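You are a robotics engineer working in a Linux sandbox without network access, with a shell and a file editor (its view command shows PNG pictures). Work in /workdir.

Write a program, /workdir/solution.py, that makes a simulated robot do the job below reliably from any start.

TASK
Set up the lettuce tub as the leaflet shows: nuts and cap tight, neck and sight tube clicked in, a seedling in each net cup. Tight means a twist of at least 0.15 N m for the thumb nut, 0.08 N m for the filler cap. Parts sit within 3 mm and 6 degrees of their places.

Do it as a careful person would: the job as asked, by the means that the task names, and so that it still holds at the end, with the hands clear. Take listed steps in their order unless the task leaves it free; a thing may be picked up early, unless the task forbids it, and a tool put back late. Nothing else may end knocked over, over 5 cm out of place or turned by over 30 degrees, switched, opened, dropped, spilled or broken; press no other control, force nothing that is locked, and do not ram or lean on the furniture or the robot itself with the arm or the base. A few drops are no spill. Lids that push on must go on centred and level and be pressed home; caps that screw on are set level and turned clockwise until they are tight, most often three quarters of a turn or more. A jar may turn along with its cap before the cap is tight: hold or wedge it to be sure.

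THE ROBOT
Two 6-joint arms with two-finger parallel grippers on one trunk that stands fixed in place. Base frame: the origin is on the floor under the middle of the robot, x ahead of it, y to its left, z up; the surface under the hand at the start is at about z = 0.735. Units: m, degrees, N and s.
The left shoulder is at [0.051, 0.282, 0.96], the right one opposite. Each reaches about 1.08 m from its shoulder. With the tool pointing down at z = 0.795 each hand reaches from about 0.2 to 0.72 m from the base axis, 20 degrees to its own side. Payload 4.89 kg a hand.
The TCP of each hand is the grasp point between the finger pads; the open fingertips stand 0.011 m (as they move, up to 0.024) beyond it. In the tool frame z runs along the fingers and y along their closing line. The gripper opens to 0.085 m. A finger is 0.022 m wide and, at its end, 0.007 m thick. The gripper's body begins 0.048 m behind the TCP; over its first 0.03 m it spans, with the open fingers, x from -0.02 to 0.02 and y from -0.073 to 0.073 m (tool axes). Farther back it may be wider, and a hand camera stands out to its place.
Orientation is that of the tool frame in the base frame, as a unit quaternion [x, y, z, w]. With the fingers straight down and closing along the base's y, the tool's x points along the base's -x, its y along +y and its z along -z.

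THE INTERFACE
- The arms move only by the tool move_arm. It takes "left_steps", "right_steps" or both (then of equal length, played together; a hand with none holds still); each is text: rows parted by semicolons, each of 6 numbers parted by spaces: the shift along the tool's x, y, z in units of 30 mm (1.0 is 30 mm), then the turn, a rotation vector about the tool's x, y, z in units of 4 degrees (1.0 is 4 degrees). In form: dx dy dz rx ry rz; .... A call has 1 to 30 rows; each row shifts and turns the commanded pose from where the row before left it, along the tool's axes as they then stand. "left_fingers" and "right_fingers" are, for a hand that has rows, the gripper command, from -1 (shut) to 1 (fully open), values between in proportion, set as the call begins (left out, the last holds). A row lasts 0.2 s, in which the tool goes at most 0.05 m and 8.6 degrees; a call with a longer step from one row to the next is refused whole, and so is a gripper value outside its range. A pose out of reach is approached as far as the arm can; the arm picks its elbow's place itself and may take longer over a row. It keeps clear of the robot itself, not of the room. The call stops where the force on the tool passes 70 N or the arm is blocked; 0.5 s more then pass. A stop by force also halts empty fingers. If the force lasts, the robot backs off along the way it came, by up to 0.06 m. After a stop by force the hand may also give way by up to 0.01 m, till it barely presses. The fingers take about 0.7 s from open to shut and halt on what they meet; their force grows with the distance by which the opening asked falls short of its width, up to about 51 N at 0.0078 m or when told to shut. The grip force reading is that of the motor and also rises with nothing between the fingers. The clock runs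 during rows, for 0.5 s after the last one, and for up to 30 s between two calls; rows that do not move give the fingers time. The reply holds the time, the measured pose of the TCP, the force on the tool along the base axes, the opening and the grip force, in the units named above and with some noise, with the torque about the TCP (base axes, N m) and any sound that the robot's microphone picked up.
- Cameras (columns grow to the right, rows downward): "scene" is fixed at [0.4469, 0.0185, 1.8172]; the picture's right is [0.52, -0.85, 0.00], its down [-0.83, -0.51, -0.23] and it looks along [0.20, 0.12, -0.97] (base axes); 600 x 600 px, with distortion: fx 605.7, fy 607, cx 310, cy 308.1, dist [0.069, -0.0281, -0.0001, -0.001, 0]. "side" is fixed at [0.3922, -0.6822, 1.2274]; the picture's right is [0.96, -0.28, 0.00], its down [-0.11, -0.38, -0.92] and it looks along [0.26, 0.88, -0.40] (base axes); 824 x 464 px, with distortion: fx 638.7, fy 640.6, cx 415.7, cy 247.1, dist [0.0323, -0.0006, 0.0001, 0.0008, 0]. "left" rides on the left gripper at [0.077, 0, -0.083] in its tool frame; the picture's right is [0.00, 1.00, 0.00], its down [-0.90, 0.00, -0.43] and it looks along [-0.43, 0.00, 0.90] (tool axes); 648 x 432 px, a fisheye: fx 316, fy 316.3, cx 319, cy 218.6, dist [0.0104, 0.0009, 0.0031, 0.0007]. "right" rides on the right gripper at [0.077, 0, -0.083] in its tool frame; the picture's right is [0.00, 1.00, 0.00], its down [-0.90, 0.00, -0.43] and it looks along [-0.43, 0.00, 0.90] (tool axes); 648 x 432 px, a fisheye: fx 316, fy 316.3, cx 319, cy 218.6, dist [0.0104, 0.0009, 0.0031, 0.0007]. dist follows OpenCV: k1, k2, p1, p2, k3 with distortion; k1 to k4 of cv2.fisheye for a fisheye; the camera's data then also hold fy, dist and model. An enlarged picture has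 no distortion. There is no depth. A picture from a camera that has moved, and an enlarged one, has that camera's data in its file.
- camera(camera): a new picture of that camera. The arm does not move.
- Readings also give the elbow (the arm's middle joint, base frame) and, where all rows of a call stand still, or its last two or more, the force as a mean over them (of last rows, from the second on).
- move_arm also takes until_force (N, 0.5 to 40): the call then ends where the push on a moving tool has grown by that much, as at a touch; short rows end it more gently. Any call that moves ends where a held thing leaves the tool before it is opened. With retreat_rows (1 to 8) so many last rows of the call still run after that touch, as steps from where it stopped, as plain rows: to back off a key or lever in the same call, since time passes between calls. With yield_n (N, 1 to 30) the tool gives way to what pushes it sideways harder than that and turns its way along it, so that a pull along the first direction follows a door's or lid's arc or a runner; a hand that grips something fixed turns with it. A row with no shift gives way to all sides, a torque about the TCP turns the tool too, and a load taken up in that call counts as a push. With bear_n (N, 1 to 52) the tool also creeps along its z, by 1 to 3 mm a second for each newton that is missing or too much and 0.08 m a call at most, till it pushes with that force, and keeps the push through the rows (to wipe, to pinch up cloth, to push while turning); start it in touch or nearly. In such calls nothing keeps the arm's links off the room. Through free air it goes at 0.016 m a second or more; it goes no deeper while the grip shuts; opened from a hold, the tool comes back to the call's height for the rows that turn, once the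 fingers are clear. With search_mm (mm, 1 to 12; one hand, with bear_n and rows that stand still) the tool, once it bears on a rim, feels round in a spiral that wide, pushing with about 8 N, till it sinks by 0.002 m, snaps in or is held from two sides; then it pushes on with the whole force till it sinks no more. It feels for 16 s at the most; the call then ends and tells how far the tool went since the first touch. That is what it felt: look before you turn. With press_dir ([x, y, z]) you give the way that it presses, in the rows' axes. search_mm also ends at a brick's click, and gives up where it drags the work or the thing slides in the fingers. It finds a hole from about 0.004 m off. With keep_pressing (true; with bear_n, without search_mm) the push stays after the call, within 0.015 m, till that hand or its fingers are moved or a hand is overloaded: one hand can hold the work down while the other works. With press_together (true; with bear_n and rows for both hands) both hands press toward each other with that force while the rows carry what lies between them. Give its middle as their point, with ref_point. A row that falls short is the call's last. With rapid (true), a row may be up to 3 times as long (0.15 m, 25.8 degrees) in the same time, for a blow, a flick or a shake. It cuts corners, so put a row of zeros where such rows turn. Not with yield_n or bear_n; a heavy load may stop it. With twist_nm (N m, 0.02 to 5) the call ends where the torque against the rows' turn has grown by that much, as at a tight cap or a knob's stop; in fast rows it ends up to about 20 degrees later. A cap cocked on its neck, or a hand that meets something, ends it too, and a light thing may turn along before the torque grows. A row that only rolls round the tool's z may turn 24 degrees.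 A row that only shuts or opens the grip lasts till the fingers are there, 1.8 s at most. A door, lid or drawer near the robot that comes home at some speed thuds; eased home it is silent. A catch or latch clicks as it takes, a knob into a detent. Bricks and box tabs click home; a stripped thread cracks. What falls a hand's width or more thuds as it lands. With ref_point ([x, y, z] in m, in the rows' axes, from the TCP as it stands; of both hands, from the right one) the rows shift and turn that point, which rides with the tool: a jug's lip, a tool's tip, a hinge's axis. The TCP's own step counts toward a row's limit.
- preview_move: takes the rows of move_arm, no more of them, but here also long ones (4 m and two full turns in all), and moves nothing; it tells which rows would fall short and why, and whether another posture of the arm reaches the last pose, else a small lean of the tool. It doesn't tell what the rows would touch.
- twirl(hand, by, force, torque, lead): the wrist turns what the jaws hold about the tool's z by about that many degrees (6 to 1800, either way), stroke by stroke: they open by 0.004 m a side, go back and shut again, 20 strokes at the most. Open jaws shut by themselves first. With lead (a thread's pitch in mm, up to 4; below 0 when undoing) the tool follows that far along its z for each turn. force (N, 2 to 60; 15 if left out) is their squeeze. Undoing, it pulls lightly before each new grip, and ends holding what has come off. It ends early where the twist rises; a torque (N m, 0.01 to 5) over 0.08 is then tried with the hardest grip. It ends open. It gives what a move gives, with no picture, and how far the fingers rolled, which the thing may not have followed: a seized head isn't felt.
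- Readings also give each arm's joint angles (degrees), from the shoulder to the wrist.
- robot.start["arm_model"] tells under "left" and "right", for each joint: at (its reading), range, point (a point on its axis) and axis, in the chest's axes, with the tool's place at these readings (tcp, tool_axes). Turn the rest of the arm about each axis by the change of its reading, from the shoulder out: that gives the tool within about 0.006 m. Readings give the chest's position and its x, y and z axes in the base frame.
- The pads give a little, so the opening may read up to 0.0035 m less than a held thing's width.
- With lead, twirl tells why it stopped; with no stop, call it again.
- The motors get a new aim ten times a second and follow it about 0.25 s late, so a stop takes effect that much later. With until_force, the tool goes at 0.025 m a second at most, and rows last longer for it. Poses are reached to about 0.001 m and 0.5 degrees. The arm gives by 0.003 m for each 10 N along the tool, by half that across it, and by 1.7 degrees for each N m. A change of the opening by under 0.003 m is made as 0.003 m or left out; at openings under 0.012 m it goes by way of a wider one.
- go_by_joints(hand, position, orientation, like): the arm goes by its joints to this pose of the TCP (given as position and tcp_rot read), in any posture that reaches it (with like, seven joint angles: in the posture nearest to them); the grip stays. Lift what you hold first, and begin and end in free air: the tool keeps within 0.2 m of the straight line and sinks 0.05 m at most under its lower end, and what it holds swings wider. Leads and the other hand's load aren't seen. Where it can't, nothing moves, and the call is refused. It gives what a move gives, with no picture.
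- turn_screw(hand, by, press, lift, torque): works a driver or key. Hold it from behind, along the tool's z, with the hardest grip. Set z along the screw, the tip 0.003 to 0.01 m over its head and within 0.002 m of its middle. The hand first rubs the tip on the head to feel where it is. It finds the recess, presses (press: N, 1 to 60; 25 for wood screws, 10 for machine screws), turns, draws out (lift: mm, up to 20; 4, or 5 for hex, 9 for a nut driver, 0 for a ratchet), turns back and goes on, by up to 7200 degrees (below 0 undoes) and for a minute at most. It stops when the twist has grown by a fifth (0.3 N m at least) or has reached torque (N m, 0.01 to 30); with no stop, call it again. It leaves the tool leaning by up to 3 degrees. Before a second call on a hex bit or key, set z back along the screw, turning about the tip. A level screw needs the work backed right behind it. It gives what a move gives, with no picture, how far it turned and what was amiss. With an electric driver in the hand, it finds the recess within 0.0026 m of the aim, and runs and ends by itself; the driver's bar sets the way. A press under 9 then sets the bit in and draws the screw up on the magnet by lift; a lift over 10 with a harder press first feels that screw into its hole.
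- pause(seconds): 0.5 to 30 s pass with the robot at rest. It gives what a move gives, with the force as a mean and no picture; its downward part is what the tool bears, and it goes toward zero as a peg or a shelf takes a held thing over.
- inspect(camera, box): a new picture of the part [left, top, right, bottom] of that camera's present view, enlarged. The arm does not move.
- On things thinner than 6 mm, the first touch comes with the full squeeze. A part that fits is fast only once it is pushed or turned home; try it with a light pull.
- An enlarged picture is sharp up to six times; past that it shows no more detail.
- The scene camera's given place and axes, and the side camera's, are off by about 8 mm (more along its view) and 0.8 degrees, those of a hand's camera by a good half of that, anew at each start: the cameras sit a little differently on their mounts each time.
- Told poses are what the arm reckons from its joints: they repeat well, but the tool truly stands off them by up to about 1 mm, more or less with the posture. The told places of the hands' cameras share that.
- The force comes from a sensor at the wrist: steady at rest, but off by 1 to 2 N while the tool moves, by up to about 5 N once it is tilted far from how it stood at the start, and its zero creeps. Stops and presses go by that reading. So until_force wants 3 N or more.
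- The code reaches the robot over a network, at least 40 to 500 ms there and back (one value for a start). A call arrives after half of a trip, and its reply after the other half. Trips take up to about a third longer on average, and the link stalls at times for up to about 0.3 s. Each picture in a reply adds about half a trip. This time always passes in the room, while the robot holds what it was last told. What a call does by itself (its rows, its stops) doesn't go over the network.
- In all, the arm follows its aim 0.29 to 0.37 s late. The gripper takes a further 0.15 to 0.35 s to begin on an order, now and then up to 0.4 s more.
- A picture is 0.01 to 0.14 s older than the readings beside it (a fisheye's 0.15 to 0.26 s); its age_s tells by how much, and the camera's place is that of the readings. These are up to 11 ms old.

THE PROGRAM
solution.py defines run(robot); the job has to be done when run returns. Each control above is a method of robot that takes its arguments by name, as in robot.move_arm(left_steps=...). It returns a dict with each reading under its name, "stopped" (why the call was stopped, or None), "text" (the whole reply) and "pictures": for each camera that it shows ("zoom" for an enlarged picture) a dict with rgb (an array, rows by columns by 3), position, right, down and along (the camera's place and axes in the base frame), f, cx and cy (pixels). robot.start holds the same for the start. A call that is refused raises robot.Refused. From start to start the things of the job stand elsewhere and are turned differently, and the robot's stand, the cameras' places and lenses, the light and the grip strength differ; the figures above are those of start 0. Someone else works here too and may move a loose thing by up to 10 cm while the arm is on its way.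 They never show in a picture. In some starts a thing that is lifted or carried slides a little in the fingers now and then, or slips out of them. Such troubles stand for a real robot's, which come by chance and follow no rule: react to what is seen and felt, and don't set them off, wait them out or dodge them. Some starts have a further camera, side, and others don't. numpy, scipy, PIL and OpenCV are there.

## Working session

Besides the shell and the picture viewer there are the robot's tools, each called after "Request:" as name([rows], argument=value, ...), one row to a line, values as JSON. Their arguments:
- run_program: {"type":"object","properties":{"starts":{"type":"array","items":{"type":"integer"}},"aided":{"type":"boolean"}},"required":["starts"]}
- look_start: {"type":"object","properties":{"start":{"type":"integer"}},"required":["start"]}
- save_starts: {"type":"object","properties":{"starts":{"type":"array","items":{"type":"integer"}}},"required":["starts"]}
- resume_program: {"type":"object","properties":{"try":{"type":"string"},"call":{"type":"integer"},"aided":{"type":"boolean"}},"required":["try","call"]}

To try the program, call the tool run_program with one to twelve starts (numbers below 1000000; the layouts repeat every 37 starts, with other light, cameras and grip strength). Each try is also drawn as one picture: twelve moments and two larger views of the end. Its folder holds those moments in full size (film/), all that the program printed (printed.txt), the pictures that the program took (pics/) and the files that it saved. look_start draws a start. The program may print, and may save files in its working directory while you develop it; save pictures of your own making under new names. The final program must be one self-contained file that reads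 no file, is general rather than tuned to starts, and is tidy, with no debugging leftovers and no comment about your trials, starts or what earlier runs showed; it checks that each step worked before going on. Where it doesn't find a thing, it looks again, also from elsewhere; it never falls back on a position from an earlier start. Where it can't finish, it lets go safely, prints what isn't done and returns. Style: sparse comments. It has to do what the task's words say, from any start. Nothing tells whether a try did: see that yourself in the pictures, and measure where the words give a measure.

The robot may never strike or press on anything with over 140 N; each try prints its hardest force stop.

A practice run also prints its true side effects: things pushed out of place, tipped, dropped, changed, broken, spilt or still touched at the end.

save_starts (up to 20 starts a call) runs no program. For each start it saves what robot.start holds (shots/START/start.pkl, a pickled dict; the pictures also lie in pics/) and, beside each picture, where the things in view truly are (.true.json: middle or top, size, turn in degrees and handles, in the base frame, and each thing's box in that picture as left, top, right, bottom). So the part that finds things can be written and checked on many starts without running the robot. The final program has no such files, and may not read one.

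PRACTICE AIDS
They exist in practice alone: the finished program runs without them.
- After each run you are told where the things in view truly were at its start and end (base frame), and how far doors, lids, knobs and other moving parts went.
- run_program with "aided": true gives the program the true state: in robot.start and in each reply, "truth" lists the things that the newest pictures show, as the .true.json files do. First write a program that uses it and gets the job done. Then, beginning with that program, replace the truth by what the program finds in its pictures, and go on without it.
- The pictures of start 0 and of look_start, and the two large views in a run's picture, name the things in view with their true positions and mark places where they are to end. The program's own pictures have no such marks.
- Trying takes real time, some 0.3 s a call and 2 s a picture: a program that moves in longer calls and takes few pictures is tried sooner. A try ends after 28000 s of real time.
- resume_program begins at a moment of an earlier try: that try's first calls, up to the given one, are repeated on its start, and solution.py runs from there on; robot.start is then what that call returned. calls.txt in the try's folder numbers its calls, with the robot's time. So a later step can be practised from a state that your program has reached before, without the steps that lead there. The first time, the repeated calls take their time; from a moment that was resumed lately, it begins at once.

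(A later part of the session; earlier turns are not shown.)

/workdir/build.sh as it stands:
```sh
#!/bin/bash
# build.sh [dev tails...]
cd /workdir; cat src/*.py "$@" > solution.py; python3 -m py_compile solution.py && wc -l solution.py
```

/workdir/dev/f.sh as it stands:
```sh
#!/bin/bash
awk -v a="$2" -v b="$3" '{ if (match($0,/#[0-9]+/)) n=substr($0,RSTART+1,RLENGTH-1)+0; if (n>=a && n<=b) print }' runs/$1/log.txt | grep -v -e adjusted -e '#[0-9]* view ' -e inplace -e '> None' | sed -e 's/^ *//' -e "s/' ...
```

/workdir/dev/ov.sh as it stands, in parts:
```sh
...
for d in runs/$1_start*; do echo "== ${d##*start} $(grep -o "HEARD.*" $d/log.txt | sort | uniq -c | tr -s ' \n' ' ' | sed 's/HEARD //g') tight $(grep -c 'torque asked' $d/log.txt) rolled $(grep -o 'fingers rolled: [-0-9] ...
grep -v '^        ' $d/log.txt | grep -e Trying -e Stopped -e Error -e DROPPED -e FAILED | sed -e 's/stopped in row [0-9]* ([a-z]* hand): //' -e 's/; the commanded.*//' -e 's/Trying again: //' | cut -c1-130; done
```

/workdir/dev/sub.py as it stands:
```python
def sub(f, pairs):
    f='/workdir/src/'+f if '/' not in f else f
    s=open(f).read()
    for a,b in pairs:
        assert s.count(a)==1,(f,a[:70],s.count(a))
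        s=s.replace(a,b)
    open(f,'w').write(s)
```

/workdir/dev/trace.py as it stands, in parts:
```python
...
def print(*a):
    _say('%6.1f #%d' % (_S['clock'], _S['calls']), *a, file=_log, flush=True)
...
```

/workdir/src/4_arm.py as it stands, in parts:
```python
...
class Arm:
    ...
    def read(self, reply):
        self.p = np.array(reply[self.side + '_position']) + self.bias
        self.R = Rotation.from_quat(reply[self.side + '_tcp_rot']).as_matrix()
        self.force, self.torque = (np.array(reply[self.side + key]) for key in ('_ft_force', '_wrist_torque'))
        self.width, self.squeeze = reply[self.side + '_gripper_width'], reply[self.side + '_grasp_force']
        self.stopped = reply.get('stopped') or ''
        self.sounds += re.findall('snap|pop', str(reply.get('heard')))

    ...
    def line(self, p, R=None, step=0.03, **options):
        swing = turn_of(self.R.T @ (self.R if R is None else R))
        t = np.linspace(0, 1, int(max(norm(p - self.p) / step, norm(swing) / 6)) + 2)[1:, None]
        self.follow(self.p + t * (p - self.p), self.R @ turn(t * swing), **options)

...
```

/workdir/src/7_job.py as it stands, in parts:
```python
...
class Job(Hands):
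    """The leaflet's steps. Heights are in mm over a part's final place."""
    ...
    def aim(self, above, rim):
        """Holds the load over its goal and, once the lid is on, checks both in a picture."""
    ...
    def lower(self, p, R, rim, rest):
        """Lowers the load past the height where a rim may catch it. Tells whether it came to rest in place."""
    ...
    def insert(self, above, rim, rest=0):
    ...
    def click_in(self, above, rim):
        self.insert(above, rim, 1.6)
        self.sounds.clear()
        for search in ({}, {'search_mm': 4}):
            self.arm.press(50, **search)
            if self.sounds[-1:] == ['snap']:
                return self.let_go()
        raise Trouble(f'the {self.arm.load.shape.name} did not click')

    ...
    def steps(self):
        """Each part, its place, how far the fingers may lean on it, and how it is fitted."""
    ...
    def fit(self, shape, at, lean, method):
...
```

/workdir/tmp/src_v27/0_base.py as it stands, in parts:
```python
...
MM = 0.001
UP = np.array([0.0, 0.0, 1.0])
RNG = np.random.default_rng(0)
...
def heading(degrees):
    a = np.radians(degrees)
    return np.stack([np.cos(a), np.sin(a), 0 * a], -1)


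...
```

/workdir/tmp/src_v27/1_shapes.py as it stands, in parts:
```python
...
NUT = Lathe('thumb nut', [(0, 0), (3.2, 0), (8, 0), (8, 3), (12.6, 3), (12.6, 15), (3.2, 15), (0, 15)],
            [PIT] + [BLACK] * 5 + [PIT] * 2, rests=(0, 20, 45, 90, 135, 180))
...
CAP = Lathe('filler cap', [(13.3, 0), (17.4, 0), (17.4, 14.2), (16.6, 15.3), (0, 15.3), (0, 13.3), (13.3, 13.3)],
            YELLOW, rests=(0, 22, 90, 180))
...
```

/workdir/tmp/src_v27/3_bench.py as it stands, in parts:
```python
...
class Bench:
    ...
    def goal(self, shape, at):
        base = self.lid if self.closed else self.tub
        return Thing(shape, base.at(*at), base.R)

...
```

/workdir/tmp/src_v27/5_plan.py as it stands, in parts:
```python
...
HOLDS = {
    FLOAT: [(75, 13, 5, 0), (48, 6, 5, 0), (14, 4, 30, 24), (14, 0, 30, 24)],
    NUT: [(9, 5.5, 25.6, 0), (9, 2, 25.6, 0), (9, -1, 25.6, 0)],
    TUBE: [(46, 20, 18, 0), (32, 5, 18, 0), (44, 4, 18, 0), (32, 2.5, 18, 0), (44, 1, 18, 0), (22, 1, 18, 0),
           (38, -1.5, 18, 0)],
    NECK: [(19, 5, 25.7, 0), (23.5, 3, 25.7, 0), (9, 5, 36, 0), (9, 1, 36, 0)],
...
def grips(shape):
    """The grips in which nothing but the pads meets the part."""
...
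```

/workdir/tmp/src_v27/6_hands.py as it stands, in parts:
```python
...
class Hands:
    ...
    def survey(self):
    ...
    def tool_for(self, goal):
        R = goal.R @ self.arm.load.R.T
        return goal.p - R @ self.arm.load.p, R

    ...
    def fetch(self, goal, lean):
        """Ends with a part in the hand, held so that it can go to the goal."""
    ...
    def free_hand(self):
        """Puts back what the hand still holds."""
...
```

```bash
cd /workdir && for s in 40 50 54; do echo == $s; grep -e TRIAL -e HEARD -e Stopped -e Error -e Trying -e twir runs/038_start$s/log.txt | sed -e 's/^ *[0-9.]* #/#/' -e 's/  */ /g' -e 's/\[ /[/g' -e 's/stopped in row.*HEARD/STOP/' | cut -c1-120; done
```

```text
== 40
#138 TRIAL sight tube [-0. 0.] True taps 5 end [-1.19 -0.11 1.18]
#172 TRIAL sight tube [-0.69 -0.4 ] True taps 7 end [-0.44 0.82 1.23]
#212 TRIAL sight tube [0.72 1.08] True taps 8 end [-0.42 0. 0.76]
#220 TRIAL sight tube [0. 0.] True taps 0 end [-1.14 0.24 0.99]
#243 TRIAL sight tube [-0.48 -0.64] True taps 4 end [-0.32 0.08 1.1 ]
#261 TRIAL sight tube [-1.08 -0.72] True taps 2 end [-1.68 0.18 1.14]
#269 TRIAL sight tube [0. -0.] True taps 0 end [-0.03 0.1 1.05]
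#289 TRIAL sight tube [0.61 -0.52] True taps 2 end [0.39 0.29 1.14]
#297 TRIAL sight tube [-1.22 0.45] True taps 0 end [-0.9 0.77 0.91]
#303 TRIAL sight tube [-0. 0.] True taps 0 end [0.44 -0.12 1. ]
#346 TRIAL sight tube [-0.07 -0.8 ] True taps 8 end [-1.66 -2.2 0.47]
#370 TRIAL sight tube [-0.55 1.18] True taps 3 end [-0.27 0.91 0.68]
#380 move l 8 {'bear_n': 50} [-52.7 -102.7 57.8] F [-8. 4. 50.] w17.0 g40.5 HEARD 'snap'
#433 move l 8 {'bear_n': 50} [53.5 -102.4 32.8] F [-9. 4. 51.] w26.7 g40.9 HEARD 'snap'
#451 TRIAL filler cap [1.05 0.57] True taps 0 end [0.21 0.14 6.39]
#453 move l 9 [55.1 -102.4 70.7] F [1. 2. 1.] w34.4 g22.8 HEARD 'pop'
#469 TRIAL filler cap [-1.86 0.74] True taps 1 end [-1.68 1.57 8.06]
#496 TRIAL filler cap [2.5 0.1] False taps 4 end [6.97 1.12 14.46]
#502 TRIAL filler cap [-1.02 -0.64] True taps 0 end [-0.64 -1.08 8.1 ]
#540 TRIAL filler cap [-2. 0.04] False taps 6 end [-1.91 -3.19 14.21]
#583 TRIAL filler cap [-0.13 -2.5 ] False taps 6 end [1.06 -5.43 12.7 ]
#586 Stopped: the filler cap sits badly in the fingers. Not fitted: sight tube, filler neck, filler cap, net cup, net cu
== 50
#151 TRIAL sight tube [0. -0.] True taps 8 end [-4.09 0.4 0.42]
#181 TRIAL sight tube [-0.25 -0.76] True taps 5 end [-1.67 -0.44 0.66]
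#224 TRIAL sight tube [1.29 0.14] False taps 8 end [-0.71 -5.11 0.46]
#265 TRIAL sight tube [0. -0.] True taps 8 end [2.7 -1.86 0.03]
#305 move r 8 {'bear_n': 8, 'search_mm': 4} [-48.2 -102. 61.8] F [-2. -1. 1.] w17.3 g37.8 STOP 'snap'
#305 TRIAL sight tube [0.36 -0.71] True taps 8 end [-0.52 1.1 -2.66]
#343 TRIAL sight tube [0.44 -1.22] True taps 8 end [-1.4 -2.24 -0.24]
#361 TRIAL sight tube [-0. 0.] True taps 3 end [-0.24 -0.4 0.24]
#399 TRIAL sight tube [-0.59 0.54] True taps 7 end [-0.59 2.5 -2.03]
#439 TRIAL sight tube [1.04 0.78] True taps 8 end [-0.1 -0.15 -0.3 ]
#459 TRIAL sight tube [0. -0.] True taps 3 end [0.03 -0.52 0.01]
#467 TRIAL sight tube [0.77 -0.22] True taps 0 end [0.55 -0.1 0.45]
#474 TRIAL sight tube [-0.57 1.17] True taps 0 end [-0.3 1.22 -0.57]
#500 Stopped: the sight tube did not click. Not fitted: thumb nut, thumb nut, sight tube, filler neck, filler cap, net c
== 54
#108 TRIAL sight tube [0. 0.] True taps 0 end [-0.03 -0.55 1.95]
#114 TRIAL sight tube [-0.67 0.44] True taps 0 end [-0.29 0.33 2.03]
#123 TRIAL sight tube [1.28 -0.24] True taps 0 end [1.13 -0.6 1.73]
#128 TRIAL sight tube [-0. 0.] True taps 0 end [-0.18 0.67 -0.9 ]
#135 TRIAL sight tube [-0.76 -0.25] True taps 0 end [-0.77 0.04 2.27]
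#142 TRIAL sight tube [-0.66 -1.12] True taps 0 end [-0.37 -1.05 1.87]
#151 TRIAL sight tube [0. 0.] True taps 0 end [0.28 -0.45 1.84]
#160 TRIAL sight tube [-0.25 0.76] True taps 0 end [-0.12 0.69 1.78]
#169 TRIAL sight tube [0.31 1.26] True taps 0 end [0.31 1.19 -0.84]
#174 TRIAL sight tube [0. 0.] True taps 0 end [-0.05 0.24 1.86]
#181 TRIAL sight tube [0.79 0.1 ] True taps 0 end [1.24 -0.07 -0.46]
#188 TRIAL sight tube [-1.29 0.13] True taps 0 end [-1.56 -0.09 1.71]
#200 Stopped: the sight tube did not click. Not fitted: thumb nut, thumb nut, sight tube, filler neck, filler cap, net c
```

```bash
cd /workdir && python3 - <<'E'
exec(open('dev/sub.py').read())
sub('7_job.py',[("""        self.insert(above, rim, 1.6)
        self.sounds.clear()
""","""        self.sounds.clear()
        self.insert(above, rim, 1.6)
""")])
E
cat > dev/x_tube.py <<'E'

# ======== experiment: shallow grips on nuts and cap; the tube is lowered several times ========
_tap = Job.tap
_T = dict(n=0)
def _tp(self, *a): _T['n'] += 1; _tap(self, *a)
Job.tap = _tp
def _asm(self):
    for s in (NUT, CAP): HOLDS[s].insert(0, HOLDS[s][2]); grips(s); HOLDS[s].pop(0)
    self.survey(); steps = list(self.steps())
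    for s in steps[:4]: self.fit(*s)
    shape, at, lean, method = steps[4]
    self.fetch(self.bench.goal(shape, at), lean); arm = self.arm
    for k in range(6):
        self.aim(30.5, 5.9); p, R = self.tool_for(self.way.goal); _T.update(n=0)
        d = (0, 0.7)[k % 2] * MM * heading(RNG.uniform(0, 360))
        ok = self.lower(p + d, R, 5.9, 1.6)
        print('TRIAL', shape.name, (d / MM)[:2], ok, 'taps', _T['n'], 'end', (arm.p - p) / MM)
        arm.line(arm.p * [1, 1, 0] + (p + 42.5 * MM) * UP, step=0.008)
        if _T['n'] == 8: break
    self.free_hand()
    for s in steps[4:7]: _T.update(n=0); self.fit(*s); print('TRIAL fit', s[0].name, 'taps', _T['n'])
Job.assemble = _asm
E
./build.sh dev/trace.py dev/x_tube.py
```

```text
1853 solution.py
```

Request:
run_program(starts=[23,40,50,54], aided=true)

```text
start 23: the program ran to its end; ended at 1026 s after 311 calls; force stops 0; side effects: none; picture: runs/039_start23/film.png
truly, at the start (base frame, m): level float middle [0.625, -0.03, 0.792], turned 149.0 degrees; holed tub lid middle [0.755, 0.51, 0.77], turned 0.0 degrees; net cup middle [0.71, 0.015, 0.767], turned -90.0 degrees; lettuce seedling middle [0.88, 0.404, 0.786], turned -90.0 degrees; net cup middle [0.718, -0.096, 0.767], turned 165.0 degrees; lettuce seedling middle [0.881, 0.335, 0.786], turned -23.0 degrees; net cup middle [0.433, -0.023, 0.758], turned -27.0 degrees; lettuce seedling middle [0.881, 0.266, 0.786], turned 44.0 degrees; net cup middle [0.795, 0.015, 0.767], turned -90.0 degrees; lettuce seedling middle [0.88, 0.196, 0.786], turned 111.0 degrees; net cup middle [0.795, -0.07, 0.767], turned -90.0 degrees; lettuce seedling middle [0.879, 0.125, 0.786], turned 178.0 degrees; net cup middle [0.891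, -0.189, 0.767], turned 79.0 degrees; lettuce seedling middle [0.879, 0.054, 0.786], turned -115.0 degrees; thumb nut middle [0.739, -0.176, 0.751], turned -147.0 degrees; thumb nut middle [0.542, -0.049, 0.742], turned 169.0 degrees
truly, at the end (base frame, m): level float middle [0.659, 0.13, 0.796], turned 129.0 degrees; holed tub lid middle [0.71, 0.23, 0.83], turned -90.0 degrees; net cup middle [0.71, 0.015, 0.767], turned -90.0 degrees; lettuce seedling middle [0.88, 0.404, 0.786], turned -90.0 degrees; net cup middle [0.718, -0.096, 0.767], turned 165.0 degrees; lettuce seedling middle [0.881, 0.335, 0.786], turned -23.0 degrees; net cup middle [0.433, -0.023, 0.758], turned -27.0 degrees; lettuce seedling middle [0.881, 0.266, 0.786], turned 44.0 degrees; net cup middle [0.795, 0.015, 0.767], turned -90.0 degrees; lettuce seedling middle [0.88, 0.196, 0.786], turned 111.0 degrees; net cup middle [0.506, 0.173, 0.758], turned -91.0 degrees; lettuce seedling middle [0.879, 0.125, 0.786], turned 178.0 degrees; net cup middle [0.891, -0.189, 0.767], turned 79.0 degrees; lettuce seedling middle [0.879, 0.054, 0.786], turned -115.0 degrees; thumb nut middle [0.711, 0.102, 0.827], turned 124.0 degrees; thumb nut middle [0.709, 0.358, 0.827], turned -176.0 degrees

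start 40: the program ran to its end; ended at 1006 s after 328 calls; force stops 0; side effects: none; picture: runs/039_start40/film.png
truly, at the start (base frame, m): level float middle [0.356, -0.01, 0.783], turned 4.0 degrees; holed tub lid middle [0.655, 0.51, 0.77], turned 0.0 degrees; net cup middle [0.592, -0.033, 0.767], turned 160.0 degrees; lettuce seedling middle [0.78, 0.404, 0.786], turned -90.0 degrees; net cup middle [0.422, -0.013, 0.758], turned -166.0 degrees; lettuce seedling middle [0.781, 0.335, 0.786], turned -23.0 degrees; net cup middle [0.651, -0.157, 0.767], turned 45.0 degrees; lettuce seedling middle [0.781, 0.266, 0.786], turned 44.0 degrees; net cup middle [0.684, 0.026, 0.767], turned -72.0 degrees; lettuce seedling middle [0.78, 0.196, 0.786], turned 111.0 degrees; net cup middle [0.723, -0.06, 0.767], turned 96.0 degrees; lettuce seedling middle [0.779, 0.125, 0.786], turned 178.0 degrees; net cup middle [0.739, -0.168, 0.767], turned -122.0 degrees; lettuce seedling middle [0.779, 0.054, 0.786], turned -115.0 degrees; thumb nut middle [0.555, -0.118, 0.751], turned 118.0 degrees; thumb nut middle [0.507, 0.011, 0.751], turned -109.0 degrees
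truly, at the end (base frame, m): level float middle [0.557, 0.13, 0.796], turned -11.0 degrees; holed tub lid middle [0.61, 0.23, 0.83], turned -90.0 degrees; net cup middle [0.592, -0.033, 0.767], turned 160.0 degrees; lettuce seedling middle [0.78, 0.404, 0.786], turned -90.0 degrees; net cup middle [0.422, -0.013, 0.758], turned -166.0 degrees; lettuce seedling middle [0.781, 0.335, 0.786], turned -23.0 degrees; net cup middle [0.651, -0.157, 0.767], turned 45.0 degrees; lettuce seedling middle [0.781, 0.266, 0.786], turned 44.0 degrees; net cup middle [0.684, 0.026, 0.767], turned -72.0 degrees; lettuce seedling middle [0.78, 0.196, 0.786], turned 111.0 degrees; net cup middle [0.723, -0.06, 0.767], turned 96.0 degrees; lettuce seedling middle [0.779, 0.125, 0.786], turned 178.0 degrees; net cup middle [0.739, -0.168, 0.767], turned -122.0 degrees; lettuce seedling middle [0.78, 0.054, 0.786], turned -115.0 degrees; thumb nut middle [0.61, 0.101, 0.827], turned 164.0 degrees; thumb nut middle [0.61, 0.357, 0.827], turned -81.0 degrees

start 50: the program ran to its end; ended at 606 s after 159 calls; force stops 0; side effects: none; picture: runs/039_start50/film.png
truly, at the start (base frame, m): level float middle [0.497, -0.224, 0.783], turned -167.0 degrees; holed tub lid middle [0.805, 0.46, 0.77], turned 0.0 degrees; net cup middle [0.752, -0.098, 0.767], turned 80.0 degrees; lettuce seedling middle [0.93, 0.354, 0.786], turned -90.0 degrees; net cup middle [0.537, -0.104, 0.758], turned 76.0 degrees; lettuce seedling middle [0.931, 0.285, 0.786], turned -23.0 degrees; net cup middle [0.77, -0.22, 0.767], turned 42.0 degrees; lettuce seedling middle [0.931, 0.216, 0.786], turned 44.0 degrees; net cup middle [0.772, -0.02, 0.767], turned -61.0 degrees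; lettuce seedling middle [0.894, 0.137, 0.786], turned 176.0 degrees; net cup middle [0.845, -0.12, 0.767], turned -90.0 degrees; lettuce seedling middle [0.929, 0.075, 0.786], turned 178.0 degrees; net cup middle [0.845, -0.205, 0.767], turned -90.0 degrees; lettuce seedling middle [0.929, 0.004, 0.786], turned -115.0 degrees; thumb nut middle [0.688, -0.101, 0.751], turned -63.0 degrees; thumb nut middle [0.7, -0.217, 0.751], turned -74.0 degrees
truly, at the end (base frame, m): level float middle [0.706, 0.079, 0.796], turned -174.0 degrees; holed tub lid middle [0.76, 0.18, 0.83], turned -90.0 degrees; net cup middle [0.752, -0.098, 0.767], turned 80.0 degrees; lettuce seedling middle [0.93, 0.354, 0.786], turned -90.0 degrees; net cup middle [0.537, -0.104, 0.758], turned 76.0 degrees; lettuce seedling middle [0.931, 0.285, 0.786], turned -23.0 degrees; net cup middle [0.77, -0.22, 0.767], turned 42.0 degrees; lettuce seedling middle [0.931, 0.216, 0.786], turned 44.0 degrees; net cup middle [0.772, -0.02, 0.767], turned -61.0 degrees; lettuce seedling middle [0.894, 0.137, 0.786], turned 176.0 degrees; net cup middle [0.845, -0.12, 0.767], turned -90.0 degrees; lettuce seedling middle [0.929, 0.075, 0.786], turned 178.0 degrees; net cup middle [0.845, -0.205, 0.767], turned -90.0 degrees; lettuce seedling middle [0.929, 0.004, 0.786], turned -115.0 degrees; thumb nut middle [0.76, 0.307, 0.827], turned -82.0 degrees; thumb nut middle [0.759, 0.051, 0.827], turned -102.0 degrees

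start 54: the program ran to its end; ended at 1160 s after 333 calls; force stops 0; side effects: none; picture: runs/039_start54/film.png
truly, at the start (base frame, m): level float middle [0.587, -0.001, 0.792], turned -167.0 degrees; holed tub lid middle [0.705, 0.51, 0.77], turned 0.0 degrees; net cup middle [0.549, -0.164, 0.767], turned 107.0 degrees; lettuce seedling middle [0.83, 0.404, 0.786], turned -90.0 degrees; net cup middle [0.66, -0.059, 0.767], turned 106.0 degrees; lettuce seedling middle [0.831, 0.334, 0.786], turned -23.0 degrees; net cup middle [0.432, 0.018, 0.758], turned 82.0 degrees; lettuce seedling middle [0.831, 0.266, 0.786], turned 44.0 degrees; net cup middle [0.757, 0.028, 0.767], turned 57.0 degrees; lettuce seedling middle [0.83, 0.196, 0.786], turned 111.0 degrees; net cup middle [0.745, -0.07, 0.767], turned -90.0 degrees; lettuce seedling middle [0.829, 0.125, 0.786], turned 178.0 degrees; net cup middle [0.745, -0.155, 0.767], turned -90.0 degrees; lettuce seedling middle [0.83, 0.054, 0.786], turned -115.0 degrees; thumb nut middle [0.58, -0.08, 0.751], turned -134.0 degrees; thumb nut middle [0.526, -0.002, 0.742], turned -72.0 degrees
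truly, at the end (base frame, m): level float middle [0.61, 0.129, 0.796], turned -125.0 degrees; holed tub lid middle [0.662, 0.228, 0.83], turned -90.0 degrees; net cup middle [0.549, -0.164, 0.767], turned 107.0 degrees; lettuce seedling middle [0.83, 0.404, 0.786], turned -90.0 degrees; net cup middle [0.66, -0.059, 0.767], turned 106.0 degrees; lettuce seedling middle [0.831, 0.334, 0.786], turned -23.0 degrees; net cup middle [0.432, 0.018, 0.758], turned 82.0 degrees; lettuce seedling middle [0.831, 0.266, 0.786], turned 44.0 degrees; net cup middle [0.757, 0.028, 0.767], turned 57.0 degrees; lettuce seedling middle [0.83, 0.196, 0.786], turned 111.0 degrees; net cup middle [0.745, -0.07, 0.767], turned -90.0 degrees; lettuce seedling middle [0.829, 0.125, 0.786], turned 178.0 degrees; net cup middle [0.745, -0.155, 0.767], turned -90.0 degrees; lettuce seedling middle [0.83, 0.054, 0.786], turned -115.0 degrees; thumb nut middle [0.66, 0.357, 0.827], turned 138.0 degrees; thumb nut middle [0.661, 0.101, 0.827], turned -101.0 degrees
```

```bash
cd /workdir; for s in 23 40 50 54; do echo == $s $(grep -o 'fingers rolled: [-0-9]*' runs/039_start$s/log.txt | awk '{printf "%s ",$3}'); grep -e TRIAL -e HEARD -e Stopped -e Error -e Trying runs/039_start$s/log.txt | sed -e 's/^ *[0-9.]* #/#/' -e 's/  */ /g' -e 's/\[ /[/g' -e 's/stopped in row.*HEARD/STOP/' -e 's/sight tube/tube/' | cut -c1-120; done; dev/f.sh 039_start50 140 159 150 | grep -v 'move [lr] 3 ' | tail -14
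```

```text
== 23 1040 900 229 1050 900 230 1050 18
#184 TRIAL tube [-0. 0.] True taps 0 end [-0.22 0.28 1.26]
#222 TRIAL tube [0.23 -0.66] True taps 8 end [1.24 1.09 0.76]
#244 move l 8 {'bear_n': 50} [-49.5 -99.4 47.6] F [-2. 1. 34.] w17.3 g50.8 HEARD 'snap'
#246 TRIAL fit tube taps 0
#260 Trying again: the hand did not arrive (stopped in row 30 (left hand): the held thing left the tool; the commanded p
#281 move l 8 {'bear_n': 50} [54.4 -98.4 32.4] F [-8. 4. 50.] w25.7 g51.2 HEARD 'snap'
#283 TRIAL fit filler neck taps 0
#310 TRIAL fit filler cap taps 0
== 40 1060 900 204 1050 900 241 1050 10
#176 TRIAL tube [-0. -0.] True taps 0 end [-0.18 0.12 1.38]
#189 TRIAL tube [0.61 0.34] True taps 2 end [0.18 0.79 1.58]
#208 TRIAL tube [-0. 0.] True taps 2 end [-0.42 -0.27 1.6 ]
#215 TRIAL tube [0.27 0.64] True taps 0 end [0.47 1.31 1.3 ]
#221 TRIAL tube [-0. 0.] True taps 0 end [0.15 0.04 1.33]
#227 TRIAL tube [-0.67 0.22] True taps 0 end [-0.41 0.35 1.35]
#252 move l 8 {'bear_n': 50} [-49.8 -99.7 55.6] F [-5. 4. 34.] w17.0 g40.8 HEARD 'snap'
#254 TRIAL fit tube taps 0
#304 move l 8 {'bear_n': 50} [54.7 -99.3 33. ] F [-7. 6. 50.] w25.7 g40.8 HEARD 'snap'
#306 TRIAL fit filler neck taps 0
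#327 TRIAL fit filler cap taps 0
== 50 1050 900 204 1060 900 204
#155 Stopped: the hand did not arrive (stopped in row 24 (right hand): the held thing left the tool; the commanded pose 
== 54 1040 900 235 1050 900 204 1050 26
#162 TRIAL tube [0. -0.] True taps 0 end [-0.06 0.24 1.85]
#168 TRIAL tube [-0.62 0.33] True taps 0 end [0.11 0.44 1.98]
#174 TRIAL tube [0. 0.] True taps 0 end [0.05 0.37 1.65]
#180 TRIAL tube [0.48 -0.51] True taps 0 end [0.62 -0.26 2.25]
#188 TRIAL tube [-0. -0.] True taps 0 end [-0.02 -0.08 2.16]
#193 TRIAL tube [0.23 -0.66] True taps 0 end [-0.08 -0.43 1.96]
#221 Trying again: the tube did not click.
#282 move l 8 {'bear_n': 50} [-49.9 -101.7 57.6] F [-6. 2. 44.] w17.3 g38.6 HEARD 'snap'
#284 TRIAL fit tube taps 2
#305 move r 8 {'bear_n': 50} [56.1 -100.8 32.9] F [-8. -5. 49.] w25.6 g38.3 HEARD 'snap'
#307 TRIAL fit filler neck taps 0
#332 TRIAL fit filler cap taps 0
575.7 #147 examine tube@[ 214.1 -411.   -61.5] t102 s0.85 -> tube@[ 212.3 -411.3  -58.3] t100 s0.86 [37, 38]
575.7 #147 plan tube@[ 212.3 -411.3  -58.3] t100 s0.86 0 -> right lean -55 width 18 open 31 lack 0.0 cost 9.1 tube@[-275.  -60.  -79.] t0 s0.00 0.3s
#148 move r 15 {fingers: -0.27} [ 194.7 -446.1    7.8] w31.0 g0.1 
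580.5 #149 confirm tube@[ 211.4 -411.6  -56.3] t103 s0.77 [-0.49 -0.24  0.64] shows 0.92
#152 move r 16 {until_force: 5} [ 194.3 -446.4  -46.4] w31.0 g0.1 
#153 move r 1 {fingers: -1.0} [ 194.2 -446.4  -46.3] w17.6 g37.5 
#154 move r 4  [ 194.3 -446.5  -22. ] w17.6 g37.9 
#155 move r 30  [-268.7  -84.7   40.4] w0.0 g30.3 stopped in row 24 (right hand): the held thing left the tool; the commanded
596.5 #155 Stopped: the hand did not arrive (stopped in row 24 (right hand): the held thing left the tool; the commanded pose is now the measured one)
#156 move r 9  [-268.5  -84.9   90. ] w0.0 g29.9 
#157 move r 1 {fingers: -0.27} [-268.5  -84.9   90. ] w31.0 g0.0 
#158 move r 4  [-268.3  -85.   150.4] w31.0 g0.1 
#159 move r 14 {fingers: 1.0} [-382.8 -732.1  265.4] w85.3 g0.0 
605.7 #159 end: real 929 s, cpu 17 s
```

```bash
cd /workdir && awk '/#216 /,/#223 /' runs/039_start54/log.txt | grep -v -e adjusted -e view | sed -e 's/^ *//' -e 's/stopped in row [0-9]* ([a-z]* hand): //' | cut -c1-210; awk '/#280 /,/#284 /' runs/039_start54/log.txt | grep -v -e adjusted -e view | sed -e 's/^ *//' | cut -c1-130;  awk '/#223 /,/#226 /' runs/036_start54/log.txt | grep -v -e adjusted -e view | sed -e 's/^ *//' | cut -c1-210; grep -h "bear_n': 50" runs/036_start*/log.txt | grep 'w1[678]' | sed -e 's/^ *//' -e "s/move //" -e "s/{.*}//" | cut -c1-80 | head -14
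```

```text
#216 move r 3  [ -49.  -101.4  106.8] F [-0.  0.  0.] w17.7 g38.9 
#217 move r 3  [ -49.7 -102.1  108. ] F [-0.  0. -0.] w17.7 g38.9 
#218 move r 10 {'until_force': 4} [ -49.3 -102.4   73.9] F [-0.  0.  0.] w17.7 g38.7 
#219 move r 10 {'until_force': 4} [ -49.2 -102.4   66.7] F [0. 0. 1.] w17.7 g38.9 the force on the tool changed by as much as 
#220 move r 8 {'bear_n': 50} [-44.4 -98.4  59.1] F [ 6.  6. 43.] w17.3 g38.1 
#221 move r 8 {'bear_n': 50, 'search_mm': 4} [ -41.6 -101.4   56. ] F [-4. -1.  5.] w17.3 g38.7 it sank and bears again, or is held from two the right tool went since the first touch: [0.003, -0.0028, -0.0031]
810.0 #221 Trying again: the sight tube did not click.
#222 move r 9  [ -40.5 -101.5  104.6] F [-1. -0.  0.] w17.3 g38.9 
#223 move r 20  [ 168.8 -289.6   24.5] F [-0.  0.  0.] w17.3 g38.6 
#280 move l 3  [ -51.3 -101.1   73.8] F [-0. -0. -0.] w17.7 g38.5 
#281 move l 10 {'until_force': 4} [ -51.1 -101.1   66.3] F [ 0. -0.  0.] w17.7 g38.4 stopped in row 8 (left hand): the force on th
#282 move l 8 {'bear_n': 50} [ -49.9 -101.7   57.6] F [-6.  2. 44.] w17.3 g38.6  HEARD 'snap'
#283 move l 1 {'fingers': -0.27} [ -48.8 -101.5   57.6] F [-0. -0.  0.] w30.8 g0.1 
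#284 move l 5  [ -50.8 -100.7   96.3] F [-0. -0. -0.] w30.8 g0.2 
#223 move r 10 {'until_force': 4} [ -50.5 -100.6   67.1] F [-0.  0.  0.] w18.1 g38.6 stopped in row 9 (right hand): the force on the tool changed by as much as 
#224 move r 8 {'bear_n': 50} [-46.  -96.7  58.7] F [ 5.  6. 43.] w17.3 g38.4 
#225 move r 8 {'bear_n': 50, 'search_mm': 4} [ -47.9 -100.3   55.9] F [-2. -2.  4.] w17.3 g38.4 stopped in row 8 (right hand): it sank and bears again, or is held from two the right tool went since the first to
1159.4 #225 Trying again: the sight tube did not click.
#226 move r 9  [ -46.9 -100.8  104.1] F [-0.  0. -1.] w17.3 g39.3 
#187 l 8  [ -51.5 -101.1   47.6] F [-4.  1. 36.] w17.1 g50.0  HEARD 'snap'
#245 r 8  [-50.7 -98.   52.9] F [-6. -5. 47.] w17.1 g50.4  HEARD 'snap'
#177 l 8  [ -50.4 -100.7   56.4] F [-6.  1. 49.] w17.1 g46.1  HEARD 'snap'
#235 r 8  [-47.5 -98.9  52.4] F [-6. -5. 35.] w17.3 g37.9  HEARD 'snap'
#222 r 8  [-54.2 -99.3  60.1] F [  1. -17.  46.] w17.2 g43.7  HEARD 'snap'
#182 r 8  [-52.3 -98.7  60.5] F [-8. -6. 46.] w17.3 g44.3  HEARD 'snap'
#187 r 8  [-52.8 -98.1  48.8] F [-0. -2. 31.] w16.8 g41.5  HEARD 'snap'
#224 r 8  [-46.  -96.7  58.7] F [ 5.  6. 43.] w17.3 g38.4 
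#225 r 8  [ -47.9 -100.3   55.9] F [-2. -2.  4.] w17.3 g38.4 stopped in row 8 (r
#283 l 8  [ -49.  -101.3   45.5] F [-2. -1. 32.] w17.3 g39.1  HEARD 'snap'
#167 r 8  [-49.8 -98.8  45. ] F [-0. -1. 32.] w17.5 g48.5  HEARD 'snap'
#175 l 8  [ -50.3 -100.    59.6] F [-12.   1.  49.] w17.3 g37.1  HEARD 'snap'
#199 l 8  [-51.  -99.5  59.5] F [-11.   2.  49.] w17.2 g40.3  HEARD 'snap'
#207 r 8  [-50.3 -99.1  54.2] F [-5. -3. 33.] w17.1 g41.3  HEARD 'snap'
```

```bash
cd /workdir && ./build.sh dev/trace.py && wc -l solution.py src/*.py
```

```text
1831 solution.py
  1831 solution.py
    71 src/0_base.py
   280 src/1_shapes.py
   241 src/2_vision.py
   286 src/3_bench.py
   142 src/4_arm.py
   139 src/5_plan.py
   371 src/6_hands.py
   213 src/7_job.py
  3574 total
```

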